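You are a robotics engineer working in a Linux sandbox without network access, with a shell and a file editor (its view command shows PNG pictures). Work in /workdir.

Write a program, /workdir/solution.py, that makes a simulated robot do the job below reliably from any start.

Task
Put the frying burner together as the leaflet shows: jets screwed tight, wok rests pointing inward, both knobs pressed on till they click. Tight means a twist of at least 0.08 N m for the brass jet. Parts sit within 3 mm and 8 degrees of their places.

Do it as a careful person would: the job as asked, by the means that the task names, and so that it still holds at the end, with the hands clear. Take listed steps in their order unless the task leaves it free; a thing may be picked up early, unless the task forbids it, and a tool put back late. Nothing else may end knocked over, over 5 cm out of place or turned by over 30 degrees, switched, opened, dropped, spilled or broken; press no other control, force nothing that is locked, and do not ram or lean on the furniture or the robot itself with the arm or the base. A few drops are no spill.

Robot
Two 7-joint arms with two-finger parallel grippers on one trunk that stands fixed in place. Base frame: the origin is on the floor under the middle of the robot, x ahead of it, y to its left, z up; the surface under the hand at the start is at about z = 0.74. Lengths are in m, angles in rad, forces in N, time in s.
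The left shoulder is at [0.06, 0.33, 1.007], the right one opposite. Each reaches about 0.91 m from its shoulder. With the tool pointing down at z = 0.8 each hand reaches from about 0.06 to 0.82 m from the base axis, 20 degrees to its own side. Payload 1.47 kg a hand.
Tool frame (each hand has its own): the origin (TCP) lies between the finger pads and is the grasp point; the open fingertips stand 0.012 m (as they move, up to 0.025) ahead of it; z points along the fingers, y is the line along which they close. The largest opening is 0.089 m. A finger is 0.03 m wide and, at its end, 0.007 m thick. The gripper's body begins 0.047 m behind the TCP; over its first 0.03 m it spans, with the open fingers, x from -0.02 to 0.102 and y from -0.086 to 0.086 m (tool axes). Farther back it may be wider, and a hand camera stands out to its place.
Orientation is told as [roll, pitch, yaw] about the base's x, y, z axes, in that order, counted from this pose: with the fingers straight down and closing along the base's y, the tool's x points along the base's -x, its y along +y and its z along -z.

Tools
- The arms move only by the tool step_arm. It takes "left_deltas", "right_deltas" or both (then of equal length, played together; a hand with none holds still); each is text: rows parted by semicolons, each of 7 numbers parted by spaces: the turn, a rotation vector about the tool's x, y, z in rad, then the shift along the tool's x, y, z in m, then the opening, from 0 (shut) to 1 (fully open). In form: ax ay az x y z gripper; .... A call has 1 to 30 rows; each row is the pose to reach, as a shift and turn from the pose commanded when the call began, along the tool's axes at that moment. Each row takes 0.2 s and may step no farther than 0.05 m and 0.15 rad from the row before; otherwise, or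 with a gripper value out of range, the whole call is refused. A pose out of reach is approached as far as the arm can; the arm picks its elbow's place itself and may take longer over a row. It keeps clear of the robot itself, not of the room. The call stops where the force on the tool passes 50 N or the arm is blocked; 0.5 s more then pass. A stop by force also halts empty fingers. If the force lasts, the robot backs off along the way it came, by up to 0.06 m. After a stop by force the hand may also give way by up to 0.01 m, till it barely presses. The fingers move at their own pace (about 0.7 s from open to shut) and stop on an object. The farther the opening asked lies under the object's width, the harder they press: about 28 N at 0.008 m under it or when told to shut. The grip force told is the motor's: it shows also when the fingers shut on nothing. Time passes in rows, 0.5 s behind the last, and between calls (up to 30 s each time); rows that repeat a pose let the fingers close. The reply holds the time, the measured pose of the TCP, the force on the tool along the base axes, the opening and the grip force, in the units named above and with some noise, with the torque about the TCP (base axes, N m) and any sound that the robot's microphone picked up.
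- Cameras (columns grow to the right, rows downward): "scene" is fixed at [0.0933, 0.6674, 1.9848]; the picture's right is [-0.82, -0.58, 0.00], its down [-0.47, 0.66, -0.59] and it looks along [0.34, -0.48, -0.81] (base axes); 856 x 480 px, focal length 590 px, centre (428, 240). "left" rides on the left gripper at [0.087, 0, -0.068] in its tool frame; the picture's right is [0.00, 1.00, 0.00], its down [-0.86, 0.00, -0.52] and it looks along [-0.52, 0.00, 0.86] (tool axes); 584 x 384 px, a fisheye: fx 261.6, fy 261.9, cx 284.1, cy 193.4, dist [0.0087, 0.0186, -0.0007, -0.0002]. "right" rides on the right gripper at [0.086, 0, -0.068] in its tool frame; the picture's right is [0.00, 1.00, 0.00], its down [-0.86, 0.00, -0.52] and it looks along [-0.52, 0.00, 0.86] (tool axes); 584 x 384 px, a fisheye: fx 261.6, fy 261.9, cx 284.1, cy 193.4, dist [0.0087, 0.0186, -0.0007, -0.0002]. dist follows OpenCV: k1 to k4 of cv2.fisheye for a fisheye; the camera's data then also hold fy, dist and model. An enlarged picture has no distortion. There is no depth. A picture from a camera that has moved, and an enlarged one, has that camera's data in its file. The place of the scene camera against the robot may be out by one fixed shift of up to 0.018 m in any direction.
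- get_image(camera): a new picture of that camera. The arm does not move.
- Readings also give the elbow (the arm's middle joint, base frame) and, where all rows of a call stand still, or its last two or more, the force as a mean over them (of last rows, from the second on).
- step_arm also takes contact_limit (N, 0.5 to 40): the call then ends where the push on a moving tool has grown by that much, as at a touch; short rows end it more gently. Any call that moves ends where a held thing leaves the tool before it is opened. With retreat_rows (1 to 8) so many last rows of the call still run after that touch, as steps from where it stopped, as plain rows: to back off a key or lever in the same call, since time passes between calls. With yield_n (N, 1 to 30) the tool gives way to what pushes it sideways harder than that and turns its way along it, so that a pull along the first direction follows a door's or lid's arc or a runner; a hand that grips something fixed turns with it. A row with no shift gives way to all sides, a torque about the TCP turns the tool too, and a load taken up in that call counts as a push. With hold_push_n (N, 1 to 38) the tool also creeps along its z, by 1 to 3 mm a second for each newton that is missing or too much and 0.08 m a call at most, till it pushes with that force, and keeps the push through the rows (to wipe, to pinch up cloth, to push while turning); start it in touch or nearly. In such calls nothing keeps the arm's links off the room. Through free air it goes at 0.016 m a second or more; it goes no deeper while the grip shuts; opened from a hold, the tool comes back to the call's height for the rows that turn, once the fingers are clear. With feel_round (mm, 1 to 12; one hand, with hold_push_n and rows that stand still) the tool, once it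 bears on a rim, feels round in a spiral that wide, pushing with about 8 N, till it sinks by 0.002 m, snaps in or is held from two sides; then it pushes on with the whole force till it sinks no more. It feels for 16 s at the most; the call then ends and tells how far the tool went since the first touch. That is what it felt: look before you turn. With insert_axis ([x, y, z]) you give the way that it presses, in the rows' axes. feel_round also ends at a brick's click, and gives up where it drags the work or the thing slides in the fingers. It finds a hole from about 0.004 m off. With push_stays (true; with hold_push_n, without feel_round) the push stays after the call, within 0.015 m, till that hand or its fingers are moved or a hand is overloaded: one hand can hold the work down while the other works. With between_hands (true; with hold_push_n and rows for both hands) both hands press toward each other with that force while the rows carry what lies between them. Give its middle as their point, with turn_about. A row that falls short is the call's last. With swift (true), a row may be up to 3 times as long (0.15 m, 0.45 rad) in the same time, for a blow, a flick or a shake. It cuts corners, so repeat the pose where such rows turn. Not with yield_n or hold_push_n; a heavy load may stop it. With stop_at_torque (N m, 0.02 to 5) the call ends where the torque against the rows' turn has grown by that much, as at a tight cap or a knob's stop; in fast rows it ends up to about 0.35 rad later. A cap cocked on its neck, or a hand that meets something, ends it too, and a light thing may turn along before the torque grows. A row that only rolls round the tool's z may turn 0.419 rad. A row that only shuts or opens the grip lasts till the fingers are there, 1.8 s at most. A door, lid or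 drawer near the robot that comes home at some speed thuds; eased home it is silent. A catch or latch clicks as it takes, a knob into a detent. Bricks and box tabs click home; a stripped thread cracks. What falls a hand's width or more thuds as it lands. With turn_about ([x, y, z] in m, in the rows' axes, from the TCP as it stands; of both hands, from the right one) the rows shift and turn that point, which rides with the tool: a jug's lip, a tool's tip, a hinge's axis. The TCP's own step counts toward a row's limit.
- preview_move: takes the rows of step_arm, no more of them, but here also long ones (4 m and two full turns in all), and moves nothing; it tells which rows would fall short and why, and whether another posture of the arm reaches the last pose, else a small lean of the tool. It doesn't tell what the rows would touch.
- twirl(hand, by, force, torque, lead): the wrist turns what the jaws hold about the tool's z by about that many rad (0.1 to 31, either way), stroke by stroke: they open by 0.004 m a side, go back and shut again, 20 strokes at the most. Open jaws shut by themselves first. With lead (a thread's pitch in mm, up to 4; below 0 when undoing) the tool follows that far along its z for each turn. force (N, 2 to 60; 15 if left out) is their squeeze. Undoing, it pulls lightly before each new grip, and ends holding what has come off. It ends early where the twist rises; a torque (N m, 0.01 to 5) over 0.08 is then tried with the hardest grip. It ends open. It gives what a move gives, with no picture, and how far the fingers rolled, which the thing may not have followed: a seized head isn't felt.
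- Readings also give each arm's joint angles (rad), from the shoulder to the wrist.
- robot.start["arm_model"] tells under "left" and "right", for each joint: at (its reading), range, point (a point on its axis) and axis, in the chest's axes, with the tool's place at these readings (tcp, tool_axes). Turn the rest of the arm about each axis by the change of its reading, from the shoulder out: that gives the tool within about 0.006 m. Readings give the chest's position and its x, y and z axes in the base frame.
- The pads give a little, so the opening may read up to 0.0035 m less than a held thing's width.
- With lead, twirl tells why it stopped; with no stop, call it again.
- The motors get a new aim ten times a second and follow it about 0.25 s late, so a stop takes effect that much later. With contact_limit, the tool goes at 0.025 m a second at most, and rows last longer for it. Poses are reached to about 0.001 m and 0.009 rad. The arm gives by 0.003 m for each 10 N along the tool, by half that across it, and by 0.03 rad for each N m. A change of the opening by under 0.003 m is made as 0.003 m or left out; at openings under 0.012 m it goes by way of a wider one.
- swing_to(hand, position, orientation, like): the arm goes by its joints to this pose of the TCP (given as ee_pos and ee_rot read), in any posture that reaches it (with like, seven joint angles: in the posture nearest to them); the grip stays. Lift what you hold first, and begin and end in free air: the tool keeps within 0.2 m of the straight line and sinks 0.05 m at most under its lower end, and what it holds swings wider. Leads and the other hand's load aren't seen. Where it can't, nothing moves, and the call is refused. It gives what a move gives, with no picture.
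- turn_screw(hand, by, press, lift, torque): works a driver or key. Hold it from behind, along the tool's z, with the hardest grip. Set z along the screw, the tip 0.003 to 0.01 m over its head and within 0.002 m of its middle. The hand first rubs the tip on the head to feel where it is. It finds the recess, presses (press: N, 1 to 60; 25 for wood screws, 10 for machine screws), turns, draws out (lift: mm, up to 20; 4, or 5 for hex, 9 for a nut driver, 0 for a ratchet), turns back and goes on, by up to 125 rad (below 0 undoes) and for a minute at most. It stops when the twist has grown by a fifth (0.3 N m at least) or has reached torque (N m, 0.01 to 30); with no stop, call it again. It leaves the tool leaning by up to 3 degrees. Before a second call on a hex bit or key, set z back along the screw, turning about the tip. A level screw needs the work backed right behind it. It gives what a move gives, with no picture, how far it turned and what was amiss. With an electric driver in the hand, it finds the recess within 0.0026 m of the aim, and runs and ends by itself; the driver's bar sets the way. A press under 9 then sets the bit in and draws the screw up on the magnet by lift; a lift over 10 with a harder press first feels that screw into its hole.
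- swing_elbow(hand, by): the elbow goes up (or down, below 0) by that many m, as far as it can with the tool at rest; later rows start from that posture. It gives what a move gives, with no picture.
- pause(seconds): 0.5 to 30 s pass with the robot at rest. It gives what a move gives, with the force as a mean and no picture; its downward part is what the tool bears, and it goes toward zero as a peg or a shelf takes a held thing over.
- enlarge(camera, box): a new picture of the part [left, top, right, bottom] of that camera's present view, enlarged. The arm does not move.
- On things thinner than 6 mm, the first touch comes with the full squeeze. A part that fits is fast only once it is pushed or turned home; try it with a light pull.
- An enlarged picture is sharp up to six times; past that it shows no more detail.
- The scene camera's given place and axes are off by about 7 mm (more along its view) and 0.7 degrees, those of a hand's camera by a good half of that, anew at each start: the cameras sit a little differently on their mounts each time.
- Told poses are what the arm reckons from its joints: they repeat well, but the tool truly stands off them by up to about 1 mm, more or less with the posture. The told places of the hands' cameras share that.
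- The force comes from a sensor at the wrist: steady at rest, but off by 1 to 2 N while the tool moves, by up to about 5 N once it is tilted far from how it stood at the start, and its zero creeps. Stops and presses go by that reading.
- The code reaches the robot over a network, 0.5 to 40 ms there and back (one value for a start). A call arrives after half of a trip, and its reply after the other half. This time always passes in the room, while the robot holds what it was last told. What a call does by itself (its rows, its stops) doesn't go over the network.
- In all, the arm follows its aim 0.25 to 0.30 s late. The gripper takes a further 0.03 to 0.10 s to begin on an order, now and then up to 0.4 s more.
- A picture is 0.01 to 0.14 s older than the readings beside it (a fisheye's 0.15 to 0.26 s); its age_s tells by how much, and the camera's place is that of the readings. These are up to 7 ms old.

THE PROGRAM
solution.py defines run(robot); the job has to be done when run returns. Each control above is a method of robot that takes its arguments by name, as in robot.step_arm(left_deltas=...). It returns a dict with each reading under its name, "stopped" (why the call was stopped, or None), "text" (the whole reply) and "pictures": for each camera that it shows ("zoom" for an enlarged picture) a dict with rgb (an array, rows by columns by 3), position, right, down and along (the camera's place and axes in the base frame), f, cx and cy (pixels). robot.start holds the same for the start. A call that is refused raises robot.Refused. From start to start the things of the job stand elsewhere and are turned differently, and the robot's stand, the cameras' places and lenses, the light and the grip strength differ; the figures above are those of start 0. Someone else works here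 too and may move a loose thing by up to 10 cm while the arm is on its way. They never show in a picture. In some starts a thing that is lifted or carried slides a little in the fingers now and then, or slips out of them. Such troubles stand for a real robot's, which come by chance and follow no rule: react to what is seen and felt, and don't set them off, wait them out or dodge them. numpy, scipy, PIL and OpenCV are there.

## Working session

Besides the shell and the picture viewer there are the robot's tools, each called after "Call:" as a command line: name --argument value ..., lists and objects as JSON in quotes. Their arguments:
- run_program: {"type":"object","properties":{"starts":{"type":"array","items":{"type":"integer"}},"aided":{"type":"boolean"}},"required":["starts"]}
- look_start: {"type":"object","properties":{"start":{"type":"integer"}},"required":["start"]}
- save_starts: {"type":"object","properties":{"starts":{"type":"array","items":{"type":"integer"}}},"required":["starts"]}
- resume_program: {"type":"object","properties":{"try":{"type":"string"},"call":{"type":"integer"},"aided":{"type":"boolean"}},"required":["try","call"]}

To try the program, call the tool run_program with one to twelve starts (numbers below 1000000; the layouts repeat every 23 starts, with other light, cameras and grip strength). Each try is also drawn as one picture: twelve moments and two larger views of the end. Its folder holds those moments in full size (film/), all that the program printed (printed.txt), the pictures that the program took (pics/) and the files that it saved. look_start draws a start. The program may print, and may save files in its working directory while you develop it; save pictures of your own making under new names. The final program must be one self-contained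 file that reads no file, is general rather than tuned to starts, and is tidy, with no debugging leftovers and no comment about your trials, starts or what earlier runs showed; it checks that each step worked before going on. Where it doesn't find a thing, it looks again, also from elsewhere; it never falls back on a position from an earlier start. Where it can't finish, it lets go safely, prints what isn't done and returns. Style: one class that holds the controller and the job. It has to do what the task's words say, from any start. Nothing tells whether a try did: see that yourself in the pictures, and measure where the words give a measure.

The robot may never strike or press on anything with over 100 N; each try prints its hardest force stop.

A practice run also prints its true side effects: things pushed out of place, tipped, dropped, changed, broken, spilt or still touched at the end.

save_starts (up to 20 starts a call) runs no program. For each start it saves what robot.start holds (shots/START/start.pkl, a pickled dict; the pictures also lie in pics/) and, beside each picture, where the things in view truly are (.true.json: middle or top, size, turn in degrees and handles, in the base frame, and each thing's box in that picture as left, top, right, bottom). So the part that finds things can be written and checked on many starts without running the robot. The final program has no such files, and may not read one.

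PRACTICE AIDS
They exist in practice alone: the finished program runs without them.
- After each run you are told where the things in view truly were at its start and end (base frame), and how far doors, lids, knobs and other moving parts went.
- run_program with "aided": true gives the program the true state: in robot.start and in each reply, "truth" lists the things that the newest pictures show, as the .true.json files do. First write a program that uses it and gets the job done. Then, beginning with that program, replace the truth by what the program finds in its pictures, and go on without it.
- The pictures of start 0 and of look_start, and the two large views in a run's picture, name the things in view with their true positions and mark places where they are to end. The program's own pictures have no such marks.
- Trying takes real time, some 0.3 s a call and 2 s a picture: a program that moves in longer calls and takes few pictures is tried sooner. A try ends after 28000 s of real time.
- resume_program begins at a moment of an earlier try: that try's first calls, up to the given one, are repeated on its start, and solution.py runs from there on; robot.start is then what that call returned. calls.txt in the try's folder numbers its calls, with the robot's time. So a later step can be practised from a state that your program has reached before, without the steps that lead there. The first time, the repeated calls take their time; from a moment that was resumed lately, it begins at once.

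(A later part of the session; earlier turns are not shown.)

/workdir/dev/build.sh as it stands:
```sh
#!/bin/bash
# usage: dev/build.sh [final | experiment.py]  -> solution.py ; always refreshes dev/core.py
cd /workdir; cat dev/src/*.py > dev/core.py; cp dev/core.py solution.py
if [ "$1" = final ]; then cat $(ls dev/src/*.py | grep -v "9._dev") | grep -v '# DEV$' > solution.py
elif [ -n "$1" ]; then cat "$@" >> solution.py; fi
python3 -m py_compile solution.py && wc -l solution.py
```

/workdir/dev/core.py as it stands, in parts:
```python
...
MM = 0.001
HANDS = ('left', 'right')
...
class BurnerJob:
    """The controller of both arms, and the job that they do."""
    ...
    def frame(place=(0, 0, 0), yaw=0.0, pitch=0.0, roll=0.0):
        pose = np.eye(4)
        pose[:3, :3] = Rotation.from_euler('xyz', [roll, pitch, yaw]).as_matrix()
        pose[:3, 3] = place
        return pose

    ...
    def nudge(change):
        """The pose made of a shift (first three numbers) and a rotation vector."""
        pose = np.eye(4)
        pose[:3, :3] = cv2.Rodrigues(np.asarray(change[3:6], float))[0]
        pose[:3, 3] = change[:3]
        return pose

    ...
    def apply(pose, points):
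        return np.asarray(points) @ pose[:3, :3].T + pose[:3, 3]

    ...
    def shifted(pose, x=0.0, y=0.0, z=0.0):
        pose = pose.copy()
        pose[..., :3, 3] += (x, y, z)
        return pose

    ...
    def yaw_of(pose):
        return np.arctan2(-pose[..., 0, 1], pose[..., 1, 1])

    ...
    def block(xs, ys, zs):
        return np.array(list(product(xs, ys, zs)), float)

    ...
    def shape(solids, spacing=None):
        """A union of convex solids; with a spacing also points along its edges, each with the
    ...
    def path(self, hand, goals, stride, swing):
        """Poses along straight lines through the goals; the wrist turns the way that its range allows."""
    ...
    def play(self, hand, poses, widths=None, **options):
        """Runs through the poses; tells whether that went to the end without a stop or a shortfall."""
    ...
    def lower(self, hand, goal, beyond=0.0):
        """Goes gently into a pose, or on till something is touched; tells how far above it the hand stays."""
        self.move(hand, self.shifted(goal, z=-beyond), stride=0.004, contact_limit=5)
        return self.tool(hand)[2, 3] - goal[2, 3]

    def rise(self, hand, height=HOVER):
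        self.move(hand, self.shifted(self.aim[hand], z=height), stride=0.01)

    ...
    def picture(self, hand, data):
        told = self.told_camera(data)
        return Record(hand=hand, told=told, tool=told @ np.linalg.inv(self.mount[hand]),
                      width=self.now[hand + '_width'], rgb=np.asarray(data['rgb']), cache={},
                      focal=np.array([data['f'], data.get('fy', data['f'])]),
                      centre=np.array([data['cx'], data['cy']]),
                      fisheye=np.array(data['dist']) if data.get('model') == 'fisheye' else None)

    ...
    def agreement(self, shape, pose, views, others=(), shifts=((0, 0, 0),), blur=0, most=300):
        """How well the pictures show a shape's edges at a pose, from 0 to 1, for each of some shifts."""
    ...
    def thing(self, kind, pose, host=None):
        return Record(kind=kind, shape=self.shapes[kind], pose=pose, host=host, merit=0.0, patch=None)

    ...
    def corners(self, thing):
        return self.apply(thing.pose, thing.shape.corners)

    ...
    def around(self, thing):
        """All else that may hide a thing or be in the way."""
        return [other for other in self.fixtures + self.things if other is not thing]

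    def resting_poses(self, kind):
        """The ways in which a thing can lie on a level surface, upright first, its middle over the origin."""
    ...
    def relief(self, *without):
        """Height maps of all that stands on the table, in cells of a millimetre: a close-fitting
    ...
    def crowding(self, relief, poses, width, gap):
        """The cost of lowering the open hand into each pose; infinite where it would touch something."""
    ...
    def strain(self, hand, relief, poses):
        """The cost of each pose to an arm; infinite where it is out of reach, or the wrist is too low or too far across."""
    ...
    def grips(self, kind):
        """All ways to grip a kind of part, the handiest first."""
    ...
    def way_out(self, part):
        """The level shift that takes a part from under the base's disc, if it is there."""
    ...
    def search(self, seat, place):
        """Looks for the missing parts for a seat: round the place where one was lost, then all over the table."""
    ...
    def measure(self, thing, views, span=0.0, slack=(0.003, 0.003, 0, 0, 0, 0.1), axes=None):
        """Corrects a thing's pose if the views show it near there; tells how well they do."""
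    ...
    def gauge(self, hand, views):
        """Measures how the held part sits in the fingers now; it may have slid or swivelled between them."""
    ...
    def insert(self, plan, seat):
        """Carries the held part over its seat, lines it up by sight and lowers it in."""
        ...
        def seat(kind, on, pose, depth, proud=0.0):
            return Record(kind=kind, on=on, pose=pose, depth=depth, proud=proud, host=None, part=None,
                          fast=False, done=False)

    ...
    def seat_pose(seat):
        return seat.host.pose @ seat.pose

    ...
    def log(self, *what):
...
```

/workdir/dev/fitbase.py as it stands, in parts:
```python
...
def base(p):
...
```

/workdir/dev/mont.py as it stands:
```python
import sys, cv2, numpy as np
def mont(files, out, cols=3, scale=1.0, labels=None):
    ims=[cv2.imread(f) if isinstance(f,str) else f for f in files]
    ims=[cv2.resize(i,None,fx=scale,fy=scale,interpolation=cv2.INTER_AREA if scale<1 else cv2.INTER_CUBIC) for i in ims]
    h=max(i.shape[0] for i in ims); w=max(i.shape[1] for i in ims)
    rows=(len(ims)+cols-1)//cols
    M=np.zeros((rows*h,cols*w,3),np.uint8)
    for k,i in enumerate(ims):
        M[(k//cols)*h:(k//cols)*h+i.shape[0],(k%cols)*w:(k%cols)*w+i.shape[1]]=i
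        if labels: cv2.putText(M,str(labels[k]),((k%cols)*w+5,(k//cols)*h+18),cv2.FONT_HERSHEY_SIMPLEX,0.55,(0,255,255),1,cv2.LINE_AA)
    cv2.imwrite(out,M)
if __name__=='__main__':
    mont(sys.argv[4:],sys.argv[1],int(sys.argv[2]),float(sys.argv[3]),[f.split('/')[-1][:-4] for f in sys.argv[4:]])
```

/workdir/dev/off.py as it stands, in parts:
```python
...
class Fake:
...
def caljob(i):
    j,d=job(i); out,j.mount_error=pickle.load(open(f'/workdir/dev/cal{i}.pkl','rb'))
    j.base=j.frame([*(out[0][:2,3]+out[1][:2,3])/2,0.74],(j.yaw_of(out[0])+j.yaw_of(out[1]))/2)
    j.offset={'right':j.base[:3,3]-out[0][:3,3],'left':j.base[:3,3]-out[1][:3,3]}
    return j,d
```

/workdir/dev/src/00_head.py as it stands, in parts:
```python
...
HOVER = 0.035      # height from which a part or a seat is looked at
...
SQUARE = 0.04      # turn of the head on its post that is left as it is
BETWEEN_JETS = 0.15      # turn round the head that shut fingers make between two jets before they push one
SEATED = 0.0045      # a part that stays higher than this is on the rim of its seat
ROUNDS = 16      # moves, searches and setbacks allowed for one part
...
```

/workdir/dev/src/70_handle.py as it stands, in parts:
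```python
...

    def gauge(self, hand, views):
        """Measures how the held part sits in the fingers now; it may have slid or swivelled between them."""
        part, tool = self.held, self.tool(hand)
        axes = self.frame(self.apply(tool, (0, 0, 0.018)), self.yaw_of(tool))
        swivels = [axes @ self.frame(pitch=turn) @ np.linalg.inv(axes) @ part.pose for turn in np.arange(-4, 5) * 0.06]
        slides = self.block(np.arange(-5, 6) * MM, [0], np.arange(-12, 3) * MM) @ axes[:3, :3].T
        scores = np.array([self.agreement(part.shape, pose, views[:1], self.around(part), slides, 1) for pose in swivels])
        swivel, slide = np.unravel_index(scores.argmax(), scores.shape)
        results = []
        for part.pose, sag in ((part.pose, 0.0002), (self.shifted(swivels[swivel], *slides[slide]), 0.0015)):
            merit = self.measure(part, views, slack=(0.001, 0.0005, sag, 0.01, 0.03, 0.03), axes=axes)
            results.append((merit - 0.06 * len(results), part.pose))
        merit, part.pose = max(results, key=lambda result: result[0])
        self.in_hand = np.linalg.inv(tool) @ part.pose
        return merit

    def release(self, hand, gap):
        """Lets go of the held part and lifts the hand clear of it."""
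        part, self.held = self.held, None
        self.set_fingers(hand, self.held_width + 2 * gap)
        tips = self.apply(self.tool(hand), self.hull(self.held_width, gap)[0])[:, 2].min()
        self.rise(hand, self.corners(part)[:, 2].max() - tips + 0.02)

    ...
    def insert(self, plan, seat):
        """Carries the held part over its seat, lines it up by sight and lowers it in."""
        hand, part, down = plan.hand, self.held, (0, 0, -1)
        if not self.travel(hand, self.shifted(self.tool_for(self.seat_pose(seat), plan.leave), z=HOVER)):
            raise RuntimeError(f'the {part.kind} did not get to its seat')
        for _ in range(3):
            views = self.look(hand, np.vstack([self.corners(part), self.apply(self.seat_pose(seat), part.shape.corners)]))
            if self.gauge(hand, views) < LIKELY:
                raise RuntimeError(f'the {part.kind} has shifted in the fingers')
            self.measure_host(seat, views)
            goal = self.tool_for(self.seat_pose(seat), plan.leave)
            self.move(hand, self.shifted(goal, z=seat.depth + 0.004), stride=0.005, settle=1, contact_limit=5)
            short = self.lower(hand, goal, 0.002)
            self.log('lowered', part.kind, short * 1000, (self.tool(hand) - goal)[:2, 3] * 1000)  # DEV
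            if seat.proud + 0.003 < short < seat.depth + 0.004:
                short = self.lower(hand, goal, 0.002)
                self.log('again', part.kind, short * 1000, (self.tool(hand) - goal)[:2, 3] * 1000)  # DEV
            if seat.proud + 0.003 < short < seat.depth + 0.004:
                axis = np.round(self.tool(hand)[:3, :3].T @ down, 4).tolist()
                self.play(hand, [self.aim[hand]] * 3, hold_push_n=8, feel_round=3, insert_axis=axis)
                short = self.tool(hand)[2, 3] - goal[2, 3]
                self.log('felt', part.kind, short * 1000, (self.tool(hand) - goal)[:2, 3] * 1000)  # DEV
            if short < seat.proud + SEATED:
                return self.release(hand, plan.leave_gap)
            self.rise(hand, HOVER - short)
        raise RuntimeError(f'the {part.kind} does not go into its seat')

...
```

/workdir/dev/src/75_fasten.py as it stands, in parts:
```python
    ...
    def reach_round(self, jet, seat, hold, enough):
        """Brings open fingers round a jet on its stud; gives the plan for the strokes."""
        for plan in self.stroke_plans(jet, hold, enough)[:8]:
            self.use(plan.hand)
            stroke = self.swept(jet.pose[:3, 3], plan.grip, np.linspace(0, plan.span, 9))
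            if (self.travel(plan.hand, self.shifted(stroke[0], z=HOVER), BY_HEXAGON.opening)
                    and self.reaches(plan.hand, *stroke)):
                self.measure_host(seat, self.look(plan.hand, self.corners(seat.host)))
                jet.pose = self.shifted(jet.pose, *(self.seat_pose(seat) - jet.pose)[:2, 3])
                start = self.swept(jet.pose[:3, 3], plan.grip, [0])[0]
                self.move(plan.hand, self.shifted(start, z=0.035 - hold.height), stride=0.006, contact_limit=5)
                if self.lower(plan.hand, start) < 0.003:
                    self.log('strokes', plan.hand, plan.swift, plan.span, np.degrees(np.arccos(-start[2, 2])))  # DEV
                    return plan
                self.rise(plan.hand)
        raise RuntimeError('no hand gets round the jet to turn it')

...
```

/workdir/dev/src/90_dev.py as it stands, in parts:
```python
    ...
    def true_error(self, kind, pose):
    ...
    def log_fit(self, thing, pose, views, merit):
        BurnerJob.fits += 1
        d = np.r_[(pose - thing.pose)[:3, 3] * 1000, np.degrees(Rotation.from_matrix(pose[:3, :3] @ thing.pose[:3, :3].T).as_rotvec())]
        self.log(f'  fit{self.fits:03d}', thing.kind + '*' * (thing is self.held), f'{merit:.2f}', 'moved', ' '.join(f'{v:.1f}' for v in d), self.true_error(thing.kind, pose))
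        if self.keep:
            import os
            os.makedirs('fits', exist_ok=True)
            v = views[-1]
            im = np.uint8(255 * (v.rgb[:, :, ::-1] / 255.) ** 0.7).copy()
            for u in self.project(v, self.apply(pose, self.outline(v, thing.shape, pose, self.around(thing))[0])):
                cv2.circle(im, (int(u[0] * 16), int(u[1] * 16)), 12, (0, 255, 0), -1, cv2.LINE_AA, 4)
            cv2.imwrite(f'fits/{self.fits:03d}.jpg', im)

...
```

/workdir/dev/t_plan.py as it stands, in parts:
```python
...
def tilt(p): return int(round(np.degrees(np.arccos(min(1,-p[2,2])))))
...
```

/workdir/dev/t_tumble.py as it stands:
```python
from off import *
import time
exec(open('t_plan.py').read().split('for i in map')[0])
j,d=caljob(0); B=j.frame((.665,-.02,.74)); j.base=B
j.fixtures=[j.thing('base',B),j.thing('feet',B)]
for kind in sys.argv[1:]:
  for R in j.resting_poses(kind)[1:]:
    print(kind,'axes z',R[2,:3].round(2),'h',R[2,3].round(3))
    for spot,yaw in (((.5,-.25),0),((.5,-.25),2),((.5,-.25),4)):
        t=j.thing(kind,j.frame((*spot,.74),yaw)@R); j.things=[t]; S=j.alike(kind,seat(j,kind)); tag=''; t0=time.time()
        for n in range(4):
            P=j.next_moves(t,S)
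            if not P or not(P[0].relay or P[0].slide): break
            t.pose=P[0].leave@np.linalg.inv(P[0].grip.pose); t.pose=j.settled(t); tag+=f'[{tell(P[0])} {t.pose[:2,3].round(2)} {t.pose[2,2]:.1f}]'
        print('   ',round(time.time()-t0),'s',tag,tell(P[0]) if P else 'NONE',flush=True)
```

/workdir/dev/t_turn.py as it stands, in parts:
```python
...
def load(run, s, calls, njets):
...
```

View /tmp/m.png

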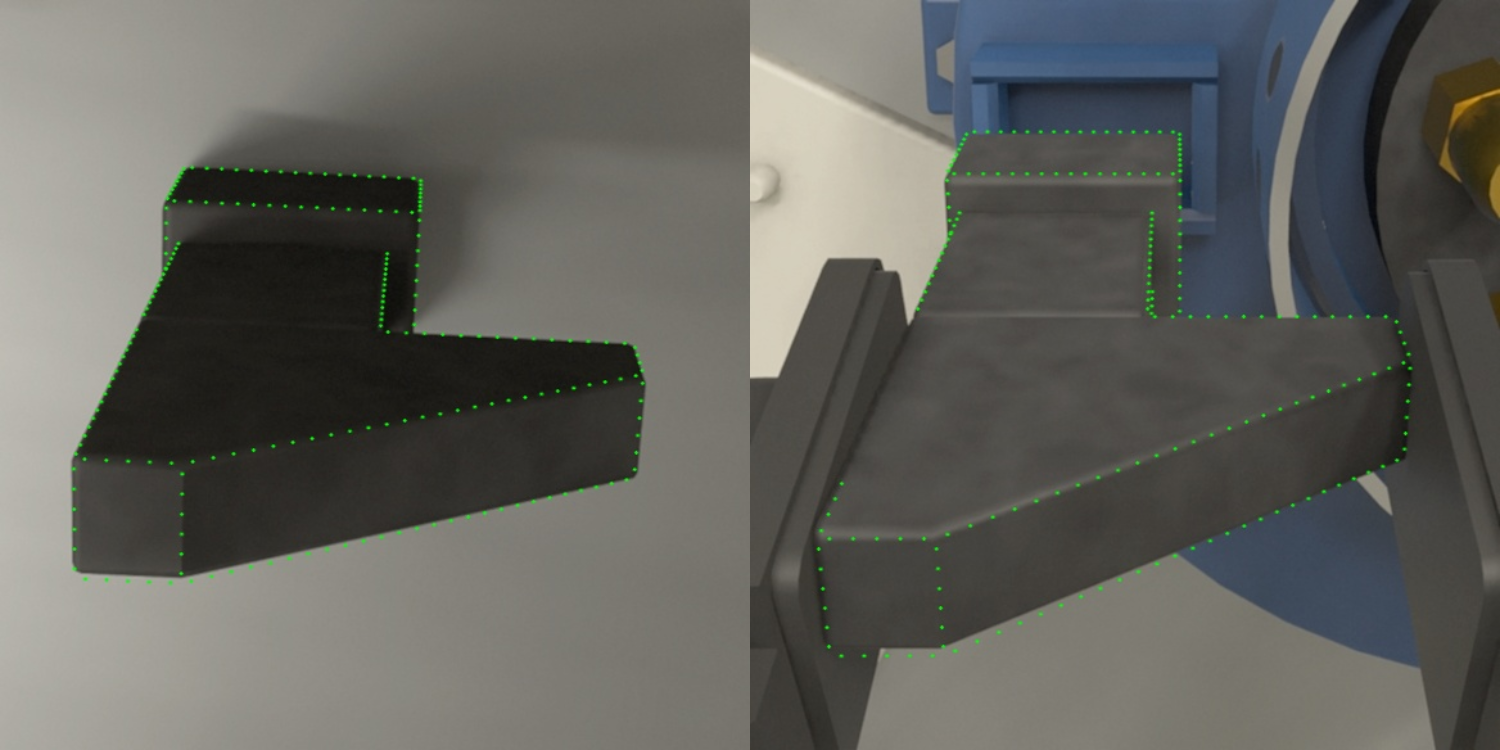

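```bash
cd /workdir/dev && cat > replay.py <<'EOF'
"""offline replay of a run's pictures"""
import sys, re, json, glob, numpy as np, cv2, pickle
from off import *
class Run:
    def __init__(r, run, s):
        j=r.j=BurnerJob(Fake(s%23)); j.log=lambda *a: None; j.log_fit=lambda *a: None
        r.d=d=f'/workdir/runs/{run}_start{s}'; B={}; r.lines=open(d+'/log.txt').read().split('\n')
        for l in r.lines:
            m=re.search(r'touched (\w+) \[(.*?)\] \[(.*?)\]',l)
            if m: B[m[1]]=np.array(m[2].split(),float)/1000; j.mount_error[m[1]]=j.nudge(np.array(m[3].split(),float)/1000)
        j.base=j.frame((B['left']+B['right'])/2); j.table=j.base[2,3]
        for h in HANDS:
            j.offset[h]=j.base[:3,3]-B[h]
            data=json.load(open(f'{d}/pics/000_{h}.json')); data['rgb']=cv2.imread(f'{d}/pics/000_{h}.png')[:,:,::-1]; j.lens[h]=j.picture(h,data)
        j.fixtures=[j.thing('base',j.base)]
        r.T=np.array([float(l.split()[1]) for l in open(d+'/calls.txt') if 'get_image' in l])
        r.P=sorted(int(f.split('/')[-1].split('_')[0]) for f in glob.glob(d+'/pics/*t.png') if '/000_' not in f)
    def views(r, t, width):
        j=r.j; n=r.P[np.abs(r.T-t).argmin()]; out=[]
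        for k in (n,n+1):
            f=glob.glob(f'{r.d}/pics/{k:03d}_*.json')
            if not f: break
            f=f[0]; data=json.load(open(f)); data['rgb']=cv2.imread(f[:-5]+'.png')[:,:,::-1]
            if k==n: hand='left' if 'left' in f else 'right'
            j.now[hand+'_width']=width; out.append(j.picture(hand,data))
        return hand,out
EOF
cat > t_gauge_data.py <<'EOF'
from replay import *
from multiprocessing import Pool
def one(a):
    r=Run(*a); j=r.j; out=[]
    for i,l in enumerate(r.lines):
        m=re.match(r' *([\d.]+) gripped (\w+(?: knob)?) ([\d.]+)',l)
        if not m: continue
        kind,w=m[2],float(m[3]); plan=[x for x in r.lines[:i] if ' plan ' in x][-1]
        if 'relay' in plan or 'slide' in plan: continue
        nxt=[x for x in r.lines[i+1:i+25] if 'fit' in x or 'SETBACK' in x]
        if len(nxt)<3 or kind+'*' not in nxt[1]: continue
        hand,v0=r.views(float(nxt[0].split()[0]),w); hand,v1=r.views(float(nxt[1].split()[0]),w)
        tool=lambda v: j.shifted(v[0].tool,*j.offset[hand]); take=np.array(re.search(r'\[(.*?)\]',plan)[1].split(),float)/1000
        best=None; j.things=[]
        for g in j.grips(kind):
            if abs(g.width-w)>0.003 or g.makeshift: continue
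            p=tool(v0)@np.linalg.inv(g.pose)
            for z in (j.table,j.table+.008)[:1+(kind=='jet')]:
                if p[2,2]>0.9994 and abs(p[2,3]-z)<0.0012:
                    for k in range(6 if kind=='jet' else 1):
                        q=j.frame((*p[:2,3],z),j.yaw_of(p)+k*np.pi/18); s=j.agreement(j.shapes[kind],q,v0[:1],blur=2)[0]
                        if best is None or s>best[0]: best=s,q
        if best is None: continue
        t=j.thing(kind,best[1]); mer=j.measure(t,v0,span=0.003)
        if mer<0.4: continue
        ih=np.linalg.inv(tool(v0))@t.pose
        te=[re.search(r'true-est (.*) tilt (.*)',x) for x in nxt[1:3]]
        for v in v1: v.cache={}
        out.append(dict(run=a,t=float(nxt[1].split()[0]),kind=kind,w=w,hand=hand,views=v1,in_hand=ih,tool=tool(v1),te=[x and (x[1],x[2]) for x in te],mount_error=j.mount_error,offset=j.offset,base=j.base,lens=j.lens))
    return out
if __name__=='__main__':
    D=sum(Pool(10).map(one,[('018',s) for s in (23,24,28,29,30,31,32,33,34)]+[('019',s) for s in range(46,58)]),[])
    pickle.dump(D,open('/tmp/gauge.pkl','wb')); print(len(D))
    for d in D:
        if d['te'][0] and max(abs(int(x)) for x in d['te'][0][0].split())>=3: print(d['run'],d['t'],d['kind'],d['w'],d['te'])
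EOF
nproc; time python3 t_gauge_data.py
```

```text
2
308
('018', 23) 202.7 jet 0.016 [('-1 -0 -5', '1'), ('1 1 1', '1')]
('018', 24) 1171.9 red knob 0.0336 [('-1 -2 -3', '0'), ('-0 0 -0', '0')]
('018', 30) 1066.6 rest 0.0541 [('-2 -0 -3', '0'), ('0 2 1', '0')]
('019', 47) 1093.7 rest 0.012 [('2 -0 -6', '2'), ('3 -2 -3', '2')]
('019', 47) 1130.6 rest 0.012 [('0 0 -5', '0'), ('-0 0 -5', '0')]
('019', 47) 1275.3 red knob 0.0335 [('-1 -1 -4', '0'), ('-0 1 0', '0')]
('019', 52) 1078.8 rest 0.0119 [('-0 -1 -7', '1'), ('-0 -2 -2', '1')]
('019', 52) 1110.6 rest 0.0119 [('-1 -1 -3', '1'), ('-2 1 -1', '1')]
('019', 52) 1173.8 rest 0.0539 [('2 -2 -7', '1'), ('3 -4 4', '1')]
real	0m36.164s
user	1m5.334s
sys	0m3.542s
```

```bash
cd /workdir/dev && cat > t_gauge.py <<'EOF'
from replay import *
from multiprocessing import Pool
D=pickle.load(open('/tmp/gauge.pkl','rb')); j=BurnerJob(Fake(0)); j.log=lambda *a: None; j.log_fit=lambda *a: None
def new(self, hand, views):
    part, tool = self.held, self.tool(hand)
    axes, others, results = self.frame(self.apply(tool, (0, 0, 0.018)), self.yaw_of(tool)), self.around(part), []
    slides = self.block(np.arange(-4, 5) * MM, [0], np.arange(-12, 3) * MM)
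    start = part.pose
    guesses = [(start, 0.0002, 0)]
    for turn in np.arange(-4, 5) * 0.06:
        pose = axes @ self.frame(pitch=turn) @ np.linalg.inv(axes) @ start
        scores = self.agreement(part.shape, pose, views[:1], others, slides @ axes[:3, :3].T, 1) - PX * np.abs(slides[:, 0])
        guesses.append((self.shifted(pose, *axes[:3, :3] @ slides[scores.argmax()]), 0.0015, P0 + PT * abs(turn)))
    guesses += [(self.shifted(start, z=-z*MM), 0.0015, P0) for z in ZS]
    for part.pose, sag, doubt in guesses:
        merit = self.measure(part, views, slack=(0.001, 0.0005, sag, 0.01, 0.03, 0.03), axes=axes)
        results.append((merit - doubt, part.pose))
    self.dbg=[round(r[0],2) for r in results]
    merit, part.pose = max(results, key=lambda result: result[0])
    self.in_hand = np.linalg.inv(tool) @ part.pose
    return merit
PX,P0,PT,ZS=5,0.04,0.2,(3,6,9)
def one(d):
    j.mount_error,j.offset,j.lens=d['mount_error'],d['offset'],d['lens']; j.tool=lambda h: d['tool']; j.fixtures=[j.thing('base',d['base'])]; out=[]
    for f in (BurnerJob.gauge,new):
        p0=d['tool']@d['in_hand']; t=j.held=j.thing(d['kind'],p0); j.things=[t]; m=f(j,d['hand'],d['views'])
        c=(t.shape.corners.min(0)+t.shape.corners.max(0))/2
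        out.append((m,(j.apply(t.pose,c)-j.apply(p0,c))*1000,np.degrees(np.arccos(min(1,t.pose[:3,2]@p0[:3,2])))))
    for v in d['views']: v.cache={}
    return out,j.dbg
if __name__=='__main__':
    S=[d for k,d in enumerate(D) if k%3==0 or d['kind']=='rest' or d['te'][0] and max(abs(int(x)) for x in d['te'][0][0].split())>=3]
    R=Pool(2).map(one,S); print(len(S))
    for d,(o,dbg) in zip(S,R):
        big=d['te'][0] and max(abs(int(x)) for x in d['te'][0][0].split())>=3
        if big or any(abs(x[1][2])>1.2 or x[2]>2.5 for x in o): print(d['run'][1],d['t'],d['kind'],d['w'],d['te'][0],*[f'| {m:.2f} {s.round(1)} {a:.0f}' for m,s,a in o], np.array(dbg) if big else '')
EOF
time python3 t_gauge.py
```

```text
163
23 202.7 jet 0.016 ('-1 -0 -5', '1') | 0.53 [-0.7 -0.1 -6.7] 1 | 0.57 [-0.1  0.2 -5.5] 1 [0.29 0.3  0.29 0.51 0.55 0.55 0.48 0.39 0.3  0.3  0.57 0.56 0.53]
23 1103.0 rest 0.0121 ('1 0 0', '0') | 0.45 [-0.1  0.   0. ] 0 | 0.47 [ 1.7 -1.9 -0.7] 6 
24 1109.4 rest 0.012 ('-1 1 0', '0') | 0.45 [ 0.6 -0.5  2.9] 4 | 0.46 [ 0.6 -0.5  2.9] 4 
24 1171.9 red knob 0.0336 ('-1 -2 -3', '0') | 0.44 [ 0.1  0.1 -3.3] 0 | 0.47 [ 0.1  0.3 -2.9] 0 [0.31 0.26 0.29 0.39 0.46 0.47 0.45 0.33 0.28 0.21 0.47 0.46 0.1 ]
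28 932.3 shield 0.0039 ('0 0 -0', '1') | 0.61 [-0.1  0.4 -1.4] 1 | 0.63 [-0.1  0.4 -1.4] 1 
28 1001.6 rest 0.012 ('2 -0 1', '0') | 0.44 [-1.7  1.5 -0. ] 6 | 0.44 [-0.8  0.6  0.9] 4 
30 1066.6 rest 0.0541 ('-2 -0 -3', '0') | 0.65 [-0.2 -0.2 -4. ] 0 | 0.67 [-0.1 -0.1 -3.8] 0 [0.37 0.26 0.33 0.37 0.62 0.67 0.6  0.42 0.33 0.32 0.67 0.66 0.34]
31 537.3 jet 0.016 ('-1 -2 -2', '0') | 0.58 [ 0.7  1.4 -0.2] 1 | 0.61 [-0.1 -0.2 -2.7] 0 
32 1111.4 rest 0.012 ('0 -1 -2', '1') | 0.66 [-0.5 -0.3 -3.5] 1 | 0.68 [-0.5 -0.3 -3.5] 1 
33 921.4 shield 0.004 ('-1 0 -1', '1') | 0.67 [-0.6  0.5 -2.3] 1 | 0.69 [-0.6  0.5 -2.3] 1 
33 1023.5 rest 0.012 ('-1 0 0', '0') | 0.51 [ 1.3 -1.6  2.4] 3 | 0.51 [ 1.3 -1.6  2.4] 3 
47 1093.7 rest 0.012 ('2 -0 -6', '2') | 0.61 [-1.   0.9 -6.1] 4 | 0.66 [-0.2  0.1 -6. ] 2 [0.49 0.49 0.5  0.53 0.62 0.66 0.57 0.53 0.52 0.47 0.59 0.66 0.53]
47 1130.6 rest 0.012 ('0 0 -5', '0') | 0.54 [-1.2  1.4  0.4] 2 | 0.56 [-0.1  0.3 -5.1] 1 [0.54 0.37 0.4  0.49 0.52 0.53 0.47 0.53 0.51 0.44 0.55 0.56 0.49]
47 1275.3 red knob 0.0335 ('-1 -1 -4', '0') | 0.53 [-0.3 -0.3 -4.3] 0 | 0.56 [-0.1  0.2 -3.6] 0 [0.31 0.33 0.37 0.42 0.55 0.56 0.54 0.39 0.3  0.23 0.56 0.56 0.37]
48 1218.7 shield 0.0044 ('-1 0 0', '1') | 0.80 [ 0.2  0.3 -1.4] 1 | 0.80 [ 0.2  0.3 -1.4] 1 
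52 1078.8 rest 0.0119 ('-0 -1 -7', '1') | 0.51 [-0.1 -0.  -5.7] 0 | 0.53 [-0.1 -0.  -5.7] 0 [0.37 0.33 0.37 0.4  0.43 0.53 0.48 0.47 0.38 0.39 0.52 0.53 0.52]
52 1110.6 rest 0.0119 ('-1 -1 -3', '1') | 0.53 [-0.6  0.3  0.1] 1 | 0.54 [-0.6  0.2 -1.9] 2 [0.53 0.39 0.4  0.43 0.42 0.5  0.53 0.46 0.51 0.45 0.54 0.42 0.38]
52 1173.8 rest 0.0539 ('2 -2 -7', '1') | 0.65 [-0.7  0.7 -8. ] 0 | 0.67 [-0.6  0.6 -7.8] 0 [0.33 0.26 0.34 0.46 0.64 0.67 0.63 0.41 0.31 0.34 0.53 0.66 0.67]
54 1002.1 rest 0.012 ('-0 -0 0', '0') | 0.36 [-0.6  0.8  1.2] 2 | 0.38 [ 0.3 -0.4  1.5] 7 
56 909.4 rest 0.0121 ('-0 2 2', '1') | 0.49 [0.1 0.1 0. ] 0 | 0.49 [0.3 0.3 1.7] 1 
real	0m54.536s
user	1m44.466s
sys	0m1.763s
```

```bash
cd /workdir && python3 - <<'EOF'
def sub(f, a, b):
    p=f'/workdir/dev/src/{f}'; s=open(p).read(); assert s.count(a)==1, (f,a,s.count(a)); open(p,'w').write(s.replace(a,b))
def between(f, a, z, b):
    p=f'/workdir/dev/src/{f}'; s=open(p).read(); i=s.index(a); k=s.index(z,i) if z else len(s); open(p,'w').write(s[:i]+b+s[k:])
between('70_handle.py', "    def gauge(", "    def release(", '''    def gauge(self, hand, views):
        """Measures how the held part sits in the fingers now: as before, slid down, or else swivelled."""
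        part, tool, turns = self.held, self.tool(hand), np.arange(-4, 5) * 0.06
        axes = self.frame(self.apply(tool, (0, 0, 0.018)), self.yaw_of(tool))
        swivels = [axes @ self.frame(pitch=turn) @ np.linalg.inv(axes) @ part.pose for turn in turns]
        slides = self.block(np.arange(-5, 6) * MM, [0], np.arange(-12, 3) * MM) @ axes[:3, :3].T
        scores = np.array([self.agreement(part.shape, pose, views[:1], self.around(part), slides, 1) for pose in swivels])
        swivel, slide = np.unravel_index(scores.argmax(), scores.shape)
        guesses = [(part.pose, 0.0002, 0), *((self.shifted(part.pose, z=-drop * MM), 0.0015, 0.035) for drop in (3, 6, 9)),
                   (self.shifted(swivels[swivel], *slides[slide]), 0.0015, 0.06 + 0.5 * abs(turns[swivel]))]
        results = []
        for part.pose, sag, doubt in guesses:
            merit = self.measure(part, views, slack=(0.001, 0.0005, sag, 0.01, 0.03, 0.03), axes=axes)
            results.append((merit - doubt, part.pose))
        merit, part.pose = max(results, key=lambda result: result[0])
        self.log('gauged', np.array([r[0] for r in results]), self.true_error(part.kind, part.pose))  # DEV
        self.in_hand = np.linalg.inv(tool) @ part.pose
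        return merit

''')
between('70_handle.py', "            short = self.lower(hand, goal, 0.002)\n            self.log('lowered'", "        raise RuntimeError(f'the {part.kind} does not go into", '''            first = short = self.lower(hand, goal, 0.002)
            self.log('lowered', part.kind, short * 1000, (self.tool(hand) - goal)[:2, 3] * 1000)  # DEV
            if seat.proud + 0.003 < short < seat.depth + SLIDE:
                short = self.lower(hand, goal, 0.002)
                self.log('again', part.kind, short * 1000, (self.tool(hand) - goal)[:2, 3] * 1000)  # DEV
            if seat.proud + 0.003 < short < seat.depth + SLIDE:
                axis = np.round(self.tool(hand)[:3, :3].T @ down, 4).tolist()
                self.play(hand, [self.aim[hand]] * 3, hold_push_n=8, feel_round=3, insert_axis=axis)
                short = self.tool(hand)[2, 3] - goal[2, 3]
                self.log('felt', part.kind, short * 1000, (self.tool(hand) - goal)[:2, 3] * 1000)  # DEV
            if short < seat.proud + SEATED or short < seat.depth and first - short > 0.7 * (seat.depth - seat.proud):
                part.pose = self.shifted(self.seat_pose(seat), z=seat.proud)
                return self.release(hand, plan.leave_gap)
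            self.rise(hand, HOVER - short)
''')
sub('00_head.py', "BETWEEN_JETS = 0.15 ", "BETWEEN_JETS = 0.09 ")
sub('00_head.py', "SEATED = 0.0045", "SLIDE = 0.012      # how far a part may have slid in the fingers\nSEATED = 0.0045")
sub('75_fasten.py', "np.degrees(np.arccos(-start[2, 2])))", "np.degrees(np.arccos(min(1, -start[2, 2]))))")
sub('90_dev.py', "        if self.keep:\n", "        if self.keep and not (thing is self.held and merit < 0.4):\n")
EOF
dev/build.sh; cd dev; sed -i 's/for f in (BurnerJob.gauge,new)/j.true_error=lambda *a: 0; j.dbg=[]\n    for f in (BurnerJob.gauge,)/' t_gauge.py; python3 t_gauge.py
```

```text
1787 solution.py
163
23 202.7 jet 0.016 ('-1 -0 -5', '1') | 0.58 [-0.1  0.2 -5.5] 1 []
24 1109.4 rest 0.012 ('-1 1 0', '0') | 0.42 [ 0.6 -0.5  2.9] 4 
24 1171.9 red knob 0.0336 ('-1 -2 -3', '0') | 0.47 [ 0.1  0.3 -2.9] 0 []
28 932.3 shield 0.0039 ('0 0 -0', '1') | 0.64 [-0.1  0.4 -1.4] 1 
30 1066.6 rest 0.0541 ('-2 -0 -3', '0') | 0.67 [-0.1 -0.1 -3.8] 0 []
31 537.3 jet 0.016 ('-1 -2 -2', '0') | 0.62 [-0.1 -0.2 -2.7] 0 
32 1111.4 rest 0.012 ('0 -1 -2', '1') | 0.69 [-0.4 -0.1 -3.3] 1 
33 921.4 shield 0.004 ('-1 0 -1', '1') | 0.69 [-0.6  0.4 -2.3] 1 
47 1093.7 rest 0.012 ('2 -0 -6', '2') | 0.67 [-0.2  0.1 -6. ] 2 []
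47 1130.6 rest 0.012 ('0 0 -5', '0') | 0.56 [-0.1  0.3 -5.1] 1 []
47 1275.3 red knob 0.0335 ('-1 -1 -4', '0') | 0.57 [-0.1  0.2 -3.6] 0 []
48 1218.7 shield 0.0044 ('-1 0 0', '1') | 0.80 [ 0.2  0.3 -1.4] 1 
52 1078.8 rest 0.0119 ('-0 -1 -7', '1') | 0.53 [-0.1 -0.  -5.7] 0 []
52 1110.6 rest 0.0119 ('-1 -1 -3', '1') | 0.54 [-0.6  0.2 -1.9] 2 []
52 1173.8 rest 0.0539 ('2 -2 -7', '1') | 0.67 [-0.6  0.6 -7.8] 0 []
```

```bash
cd /workdir/dev; (timeout 550 python3 t_tumble.py "red knob" spreader jet > /tmp/t1.txt &  timeout 550 python3 t_tumble.py rest > /tmp/t2.txt; wait); cut -c1-220 /tmp/t1.txt /tmp/t2.txt; head -20 t_plan.py
```

```text
red knob axes z [-0.93  0.28  0.24] h 0.012
    3 s [r2.6/31/26 [ 0.5  -0.26] 1.0] r0.2
    3 s [r2.8/21/36 [ 0.5  -0.24] 1.0] r0.2
    3 s [l3.5/31/26 [ 0.5  -0.26] 1.0] r0.2
red knob axes z [ 0.  0. -1.] h 0.032
    1 s  NONE
    1 s  NONE
    1 s  NONE
spreader axes z [-0.86  0.09  0.5 ] h 0.011
    6 s [r2.1/40/20 [ 0.5  -0.25] 1.0] r0.2
    7 s [r2.2/40/20 [ 0.5  -0.25] 1.0] r0.2
    8 s [r2.7/5/36 [ 0.49 -0.25] 1.0] r0.2
spreader axes z [ 0. -0. -1.] h 0.03
    17 s [r24.9 [ 0.38 -0.  ] -1.0][l24.9 [0.42 0.11] -1.0][l24.9 [ 0.38 -0.  ] -1.0][l24.9 [0.44 0.21] -1.0] l24.9
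    17 s [r24.9 [0.41 0.09] -1.0][l24.9 [ 0.36 -0.01] -1.0][l24.9 [0.41 0.09] -1.0][r24.9 [ 0.46 -0.18] -1.0] r24.9
    17 s [r24.9 [ 0.4 -0.1] -1.0][r24.9 [0.35 0.01] -1.0][r24.9 [ 0.4 -0.1] -1.0][r24.9 [ 0.45 -0.21] -1.0] r24.9
jet axes z [ 0.   -1.   -0.02] h 0.009
    1 s [l4.8/36/36 [ 0.5  -0.25] 1.0] r0.3/5/5
    1 s [l5.2/21/51 [ 0.5  -0.25] 1.0] r0.3/5/5
    1 s [r3.6/36/36 [ 0.5  -0.25] 1.0] r0.3/5/5
jet axes z [-0.47  0.87 -0.13] h 0.011
    2 s [r4.0/28/51 [0.48 0.11] 1.0] r0.3/5/5
    2 s [r4.0/28/51 [0.47 0.1 ] 1.0] r0.3/5/5
    2 s [r4.8/43/36 [ 0.5  -0.25] 1.0] r0.3/5/5
jet axes z [ 0.  0. -1.] h 0.031
    38 s [r24.8 [ 0.4  -0.02] -1.0][l24.8 [0.46 0.1 ] -1.0][l24.8 [ 0.4  -0.03] -1.0][l24.8 [0.45 0.1 ] -1.0] l24.8
    38 s [r24.8 [ 0.4  -0.02] -1.0][r24.8 [ 0.44 -0.16] -1.0][r24.8 [ 0.4  -0.08] -1.0][r24.8 [ 0.47 -0.17] -1.0] r24.8
    42 s [r24.8 [0.42 0.08] -1.0][r24.8 [ 0.41 -0.09] -1.0][r24.8 [0.42 0.08] -1.0][r24.8 [ 0.41 -0.1 ] -1.0] r24.8
rest axes z [-0.89  0.    0.46] h 0.014
    16 s [r3.2/47/15 [ 0.5  -0.25] 1.0] r1.1/20/20
    16 s [r3.2/47/15 [ 0.5  -0.25] 1.0] r1.2/20/20
    17 s [r4.0/17/45 [ 0.5  -0.25] 1.0] r1.1/20/20
rest axes z [ 1.    0.   -0.03] h 0.016
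    16 s [r4.8/37/55 [0.47 0.15] 1.0] r1.2/20/20
    16 s [r4.8/37/55 [ 0.5  -0.25] 1.0] r1.1/20/20
    3 s  NONE
rest axes z [ 0.    1.   -0.08] h 0.012
    27 s [r6.1/39/55 [0.35 0.19] 1.0] l1.6/27/27
    27 s [r12.8/4/4 [ 0.32 -0.24] -0.1][l6.0/49/45 [ 0.36 -0.22] 1.0] r1.2/20/20
    25 s [r12.9/4/4 [0.48 0.13] -0.1][r6.4/39/55 [0.44 0.13] 1.0] r1.3/20/20
rest axes z [ 0.   -1.   -0.08] h 0.012
    26 s [r10.2/4/4 [ 0.35 -0.17] -0.1][l6.3/49/45 [ 0.39 -0.15] 1.0] r1.2/20/20
    26 s [r13.1/4/4 [0.47 0.11] -0.1][r6.3/39/55 [0.44 0.13] 1.0] l1.4/20/20
    40 s [r9.8/4/4 [ 0.34 -0.21] -0.1][l6.1/49/45 [ 0.37 -0.18] 1.0] r1.4/20/20
rest axes z [-0.52 -0.   -0.85] h 0.067
    35 s [l26.9/14/14 [ 0.38 -0.06] -0.9][l26.5/14/14 [0.33 0.19] -0.9][l26.4/14/14 [0.35 0.3 ] -0.9][l26.4/14/14 [0.37 0.19] -0.9] l26.4/14/14
    34 s [r26.4/14/14 [ 0.38 -0.16] -0.9][r26.4/14/14 [0.37 0.04] -0.9][r26.3/14/14 [ 0.39 -0.17] -0.9][r26.4/14/14 [0.36 0.02] -0.9] r26.4/14/14
    34 s [r26.4/14/14 [ 0.35 -0.03] -0.9][r26.4/14/14 [ 0.33 -0.24] -0.9][r26.3/14/14 [ 0.33 -0.02] -0.9][r26.3/14/14 [ 0.33 -0.23] -0.9] r26.3/14/14
from off import *
import time
np.set_printoptions(linewidth=200,suppress=True)
def seat(j,kind,k=0):
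    B=j.base
    H=B@j.frame((0,0,.058),np.pi/6)
    return {'seal':B@j.frame((0,0,.05)),'head':H,'jet':H@j.frame(yaw=[5,0,4,1,3,2][k]*np.pi/3)@j.frame((.04,0,.014+.003)),'spreader':H@j.frame((0,0,.036)),'shield':B@j.frame((0,0,.05)),
      'rest':B@j.frame(yaw=np.pi/4+k*np.pi/2)@j.frame((.1,0,.05),np.pi),'red knob':B@j.frame((-.148,.027,.036)),'black knob':B@j.frame((-.148,-.027,.036))}[kind]
def tilt(p): return int(round(np.degrees(np.arccos(min(1,-p[2,2])))))
def tell(p): return f'{p.hand[0]}{p.cost:.1f}'+(f'/{tilt(p.take)}/{tilt(p.leave)}' if tilt(p.take)+tilt(p.leave) else '')+('M' if p.grip.makeshift else '')
for i in map(int,sys.argv[1:]):
    j,d=caljob(i); T=[j.thing(k,p) for k,p in pickle.load(open(f'things{i}.pkl','rb'))]; j.fixtures=T[:3]; j.things=T[3:]
    t0=time.time(); out=[]
    for kind in (__import__("os").environ.get("K") or "seal,head,jet,spreader,shield,rest,red knob,black knob").split(","):
        loose=[t for t in j.things if t.kind==kind]
        for k in range(len(loose)):
            g=seat(j,kind,k); S=j.alike(kind,g); tag=''
            t=min(loose,key=lambda t:(t.pose[2,2]<.9)*30+min([p.cost for p in j.plans(t,S)]+[20])) if len(loose)>1 else loose[0]
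            loose=[x for x in loose if x is not t]
            for n in range(5):
```

```bash
cd /workdir/dev; cat > /tmp/dbg.py <<'EOF'
import sys; sys.path.insert(0,'/workdir/dev'); sys.argv=sys.argv[:1]
from off import *
exec(open('t_plan.py').read().split('for i in map')[0])
j,d=caljob(0); B=j.frame((.665,-.02,.74)); j.base=B
j.fixtures=[j.thing('base',B),j.thing('feet',B)]
R=j.resting_poses('rest')[2]
for yaw in np.arange(0,6.3,0.5):
    t=j.thing('rest',j.frame((.5,-.25,.74),yaw)@R); j.things=[t]; rel=j.relief(); ok=[]
    for g in j.grips('rest'):
        p=(t.pose@g.pose)[None]; c=j.crowding(rel,p,g.width,0.005)[0]
        if np.isfinite(c): ok.append((tilt(p[0]),[bool(np.isfinite(j.strain(h,rel,p)[0])) for h in HANDS]))
    print(yaw,len(ok),sorted({a for a,b in ok}),sorted({a for a,b in ok if any(b)}), j.way_out(t))
EOF
python3 /tmp/dbg.py
```

```text
0.0 9 [37, 47, 57] [37] None
0.5 5 [37, 47, 57] [] None
1.0 4 [37, 47] [37, 47] None
1.5 7 [37, 47, 57] [37, 47] None
2.0 9 [37, 47, 57] [37] None
2.5 9 [37, 47, 57] [] None
3.0 9 [37, 47, 57] [37, 47] None
3.5 9 [37, 47, 57] [] None
4.0 9 [37, 47, 57] [] None
4.5 9 [37, 47, 57] [37] None
5.0 9 [37, 47, 57] [37] None
5.5 9 [37, 47, 57] [37] None
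6.0 9 [37, 47, 57] [37] None
```

```bash
cd /workdir; for f in 018_start23 018_start24 018_start28 019_start47; do echo $f; grep -B4 "SETBACK.*slipped" runs/$f/log.txt | grep -v fit | cut -c1-170 | sed 's/  */ /g'; grep -A60 "SETBACK.*slipped" runs/$f/log.txt | grep " plan " | head -1 | cut -c1-150; done
```

```text
018_start23
1031.8 . r 2 [507.5 -432.0 810.4] F [0.2, 0.5, -0.3] Tz 0.01 w 0.0121 j3 -0.075 
1031.8 gripped rest 0.0121 27.8 -0.3719
1034.3 . r 5 [506.6 -431.5 888.2] F [0.2, 0.7, -0.5] Tz 0.01 w 0 j3 -0.072 stopped in row 5 (right hand): the held thing left the tool; the commanded pose is now the 
1034.3 SETBACK the rest has slipped out of the fingers
1046.8 plan rest right   0.8119 tilts 15 15 w 0.0118 gaps 0.005 0.005 [641.6 -234.0 810.7] [733.1 -89.1 860.7]
018_start24
 164.3 . l 2 [674.8 192.8 784.1] F [0.2, 0.5, 2.1] Tz -0.07 w 0.0316 j3 -0.117 
 164.3 gripped head 0.0316 27.7 0.3662
 167.1 . l 5 [674.0 192.8 872.0] F [-0.7, 0.1, 0.4] Tz -0.01 w 0 j3 -0.126 stopped in row 5 (left hand): the held thing left the tool; the commanded pose is now the m
 167.1 SETBACK the head has slipped out of the fingers
 180.8 plan head left   0.3363 tilts 5 5 w 0.032 gaps 0.005 0.005 [672.7 192.6 783.4] [664.8 -19.3 841.4]
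018_start28
1051.4 . r 2 [299.1 -286.9 818.3] F [-1.0, 0.5, 1.3] Tz 0.01 w 0.012 j3 0.002 
1051.4 gripped rest 0.012 27.6 0.4154
1053.8 . r 4 [299.7 -286.8 887.6] F [-0.8, 0.9, 1.3] Tz 0.01 w 0 j3 0.003 stopped in row 4 (right hand): the held thing left the tool; the commanded pose is now the m
1053.8 SETBACK the rest has slipped out of the fingers
1070.4 plan rest right   1.946 tilts 20 20 w 0.0118 gaps 0.005 0.005 [290.9 -289.9 816.4] [589.2 -195.5 866.4]
019_start47
 980.3 . l 2 [712.3 474.4 790.6] F [-0.3, -0.6, 0.7] Tz 0.05 w 0.0044 j3 -0.199 
 980.3 gripped shield 0.0044 26.5 -0.01938
 982.8 . l 7 [712.0 474.4 873.4] F [-0.6, -1.0, 1.5] Tz -0.02 w 0 j3 -0.208 stopped in row 5 (left hand): the held thing left the tool; the commanded pose is now the 
 982.8 SETBACK the shield has slipped out of the fingers
 996.0 plan shield left   0.5312 tilts 0 0 w 0.0044 gaps 0.005 0.005 [731.7 339.0 790.6] [594.1 -20.4 840.6]
```

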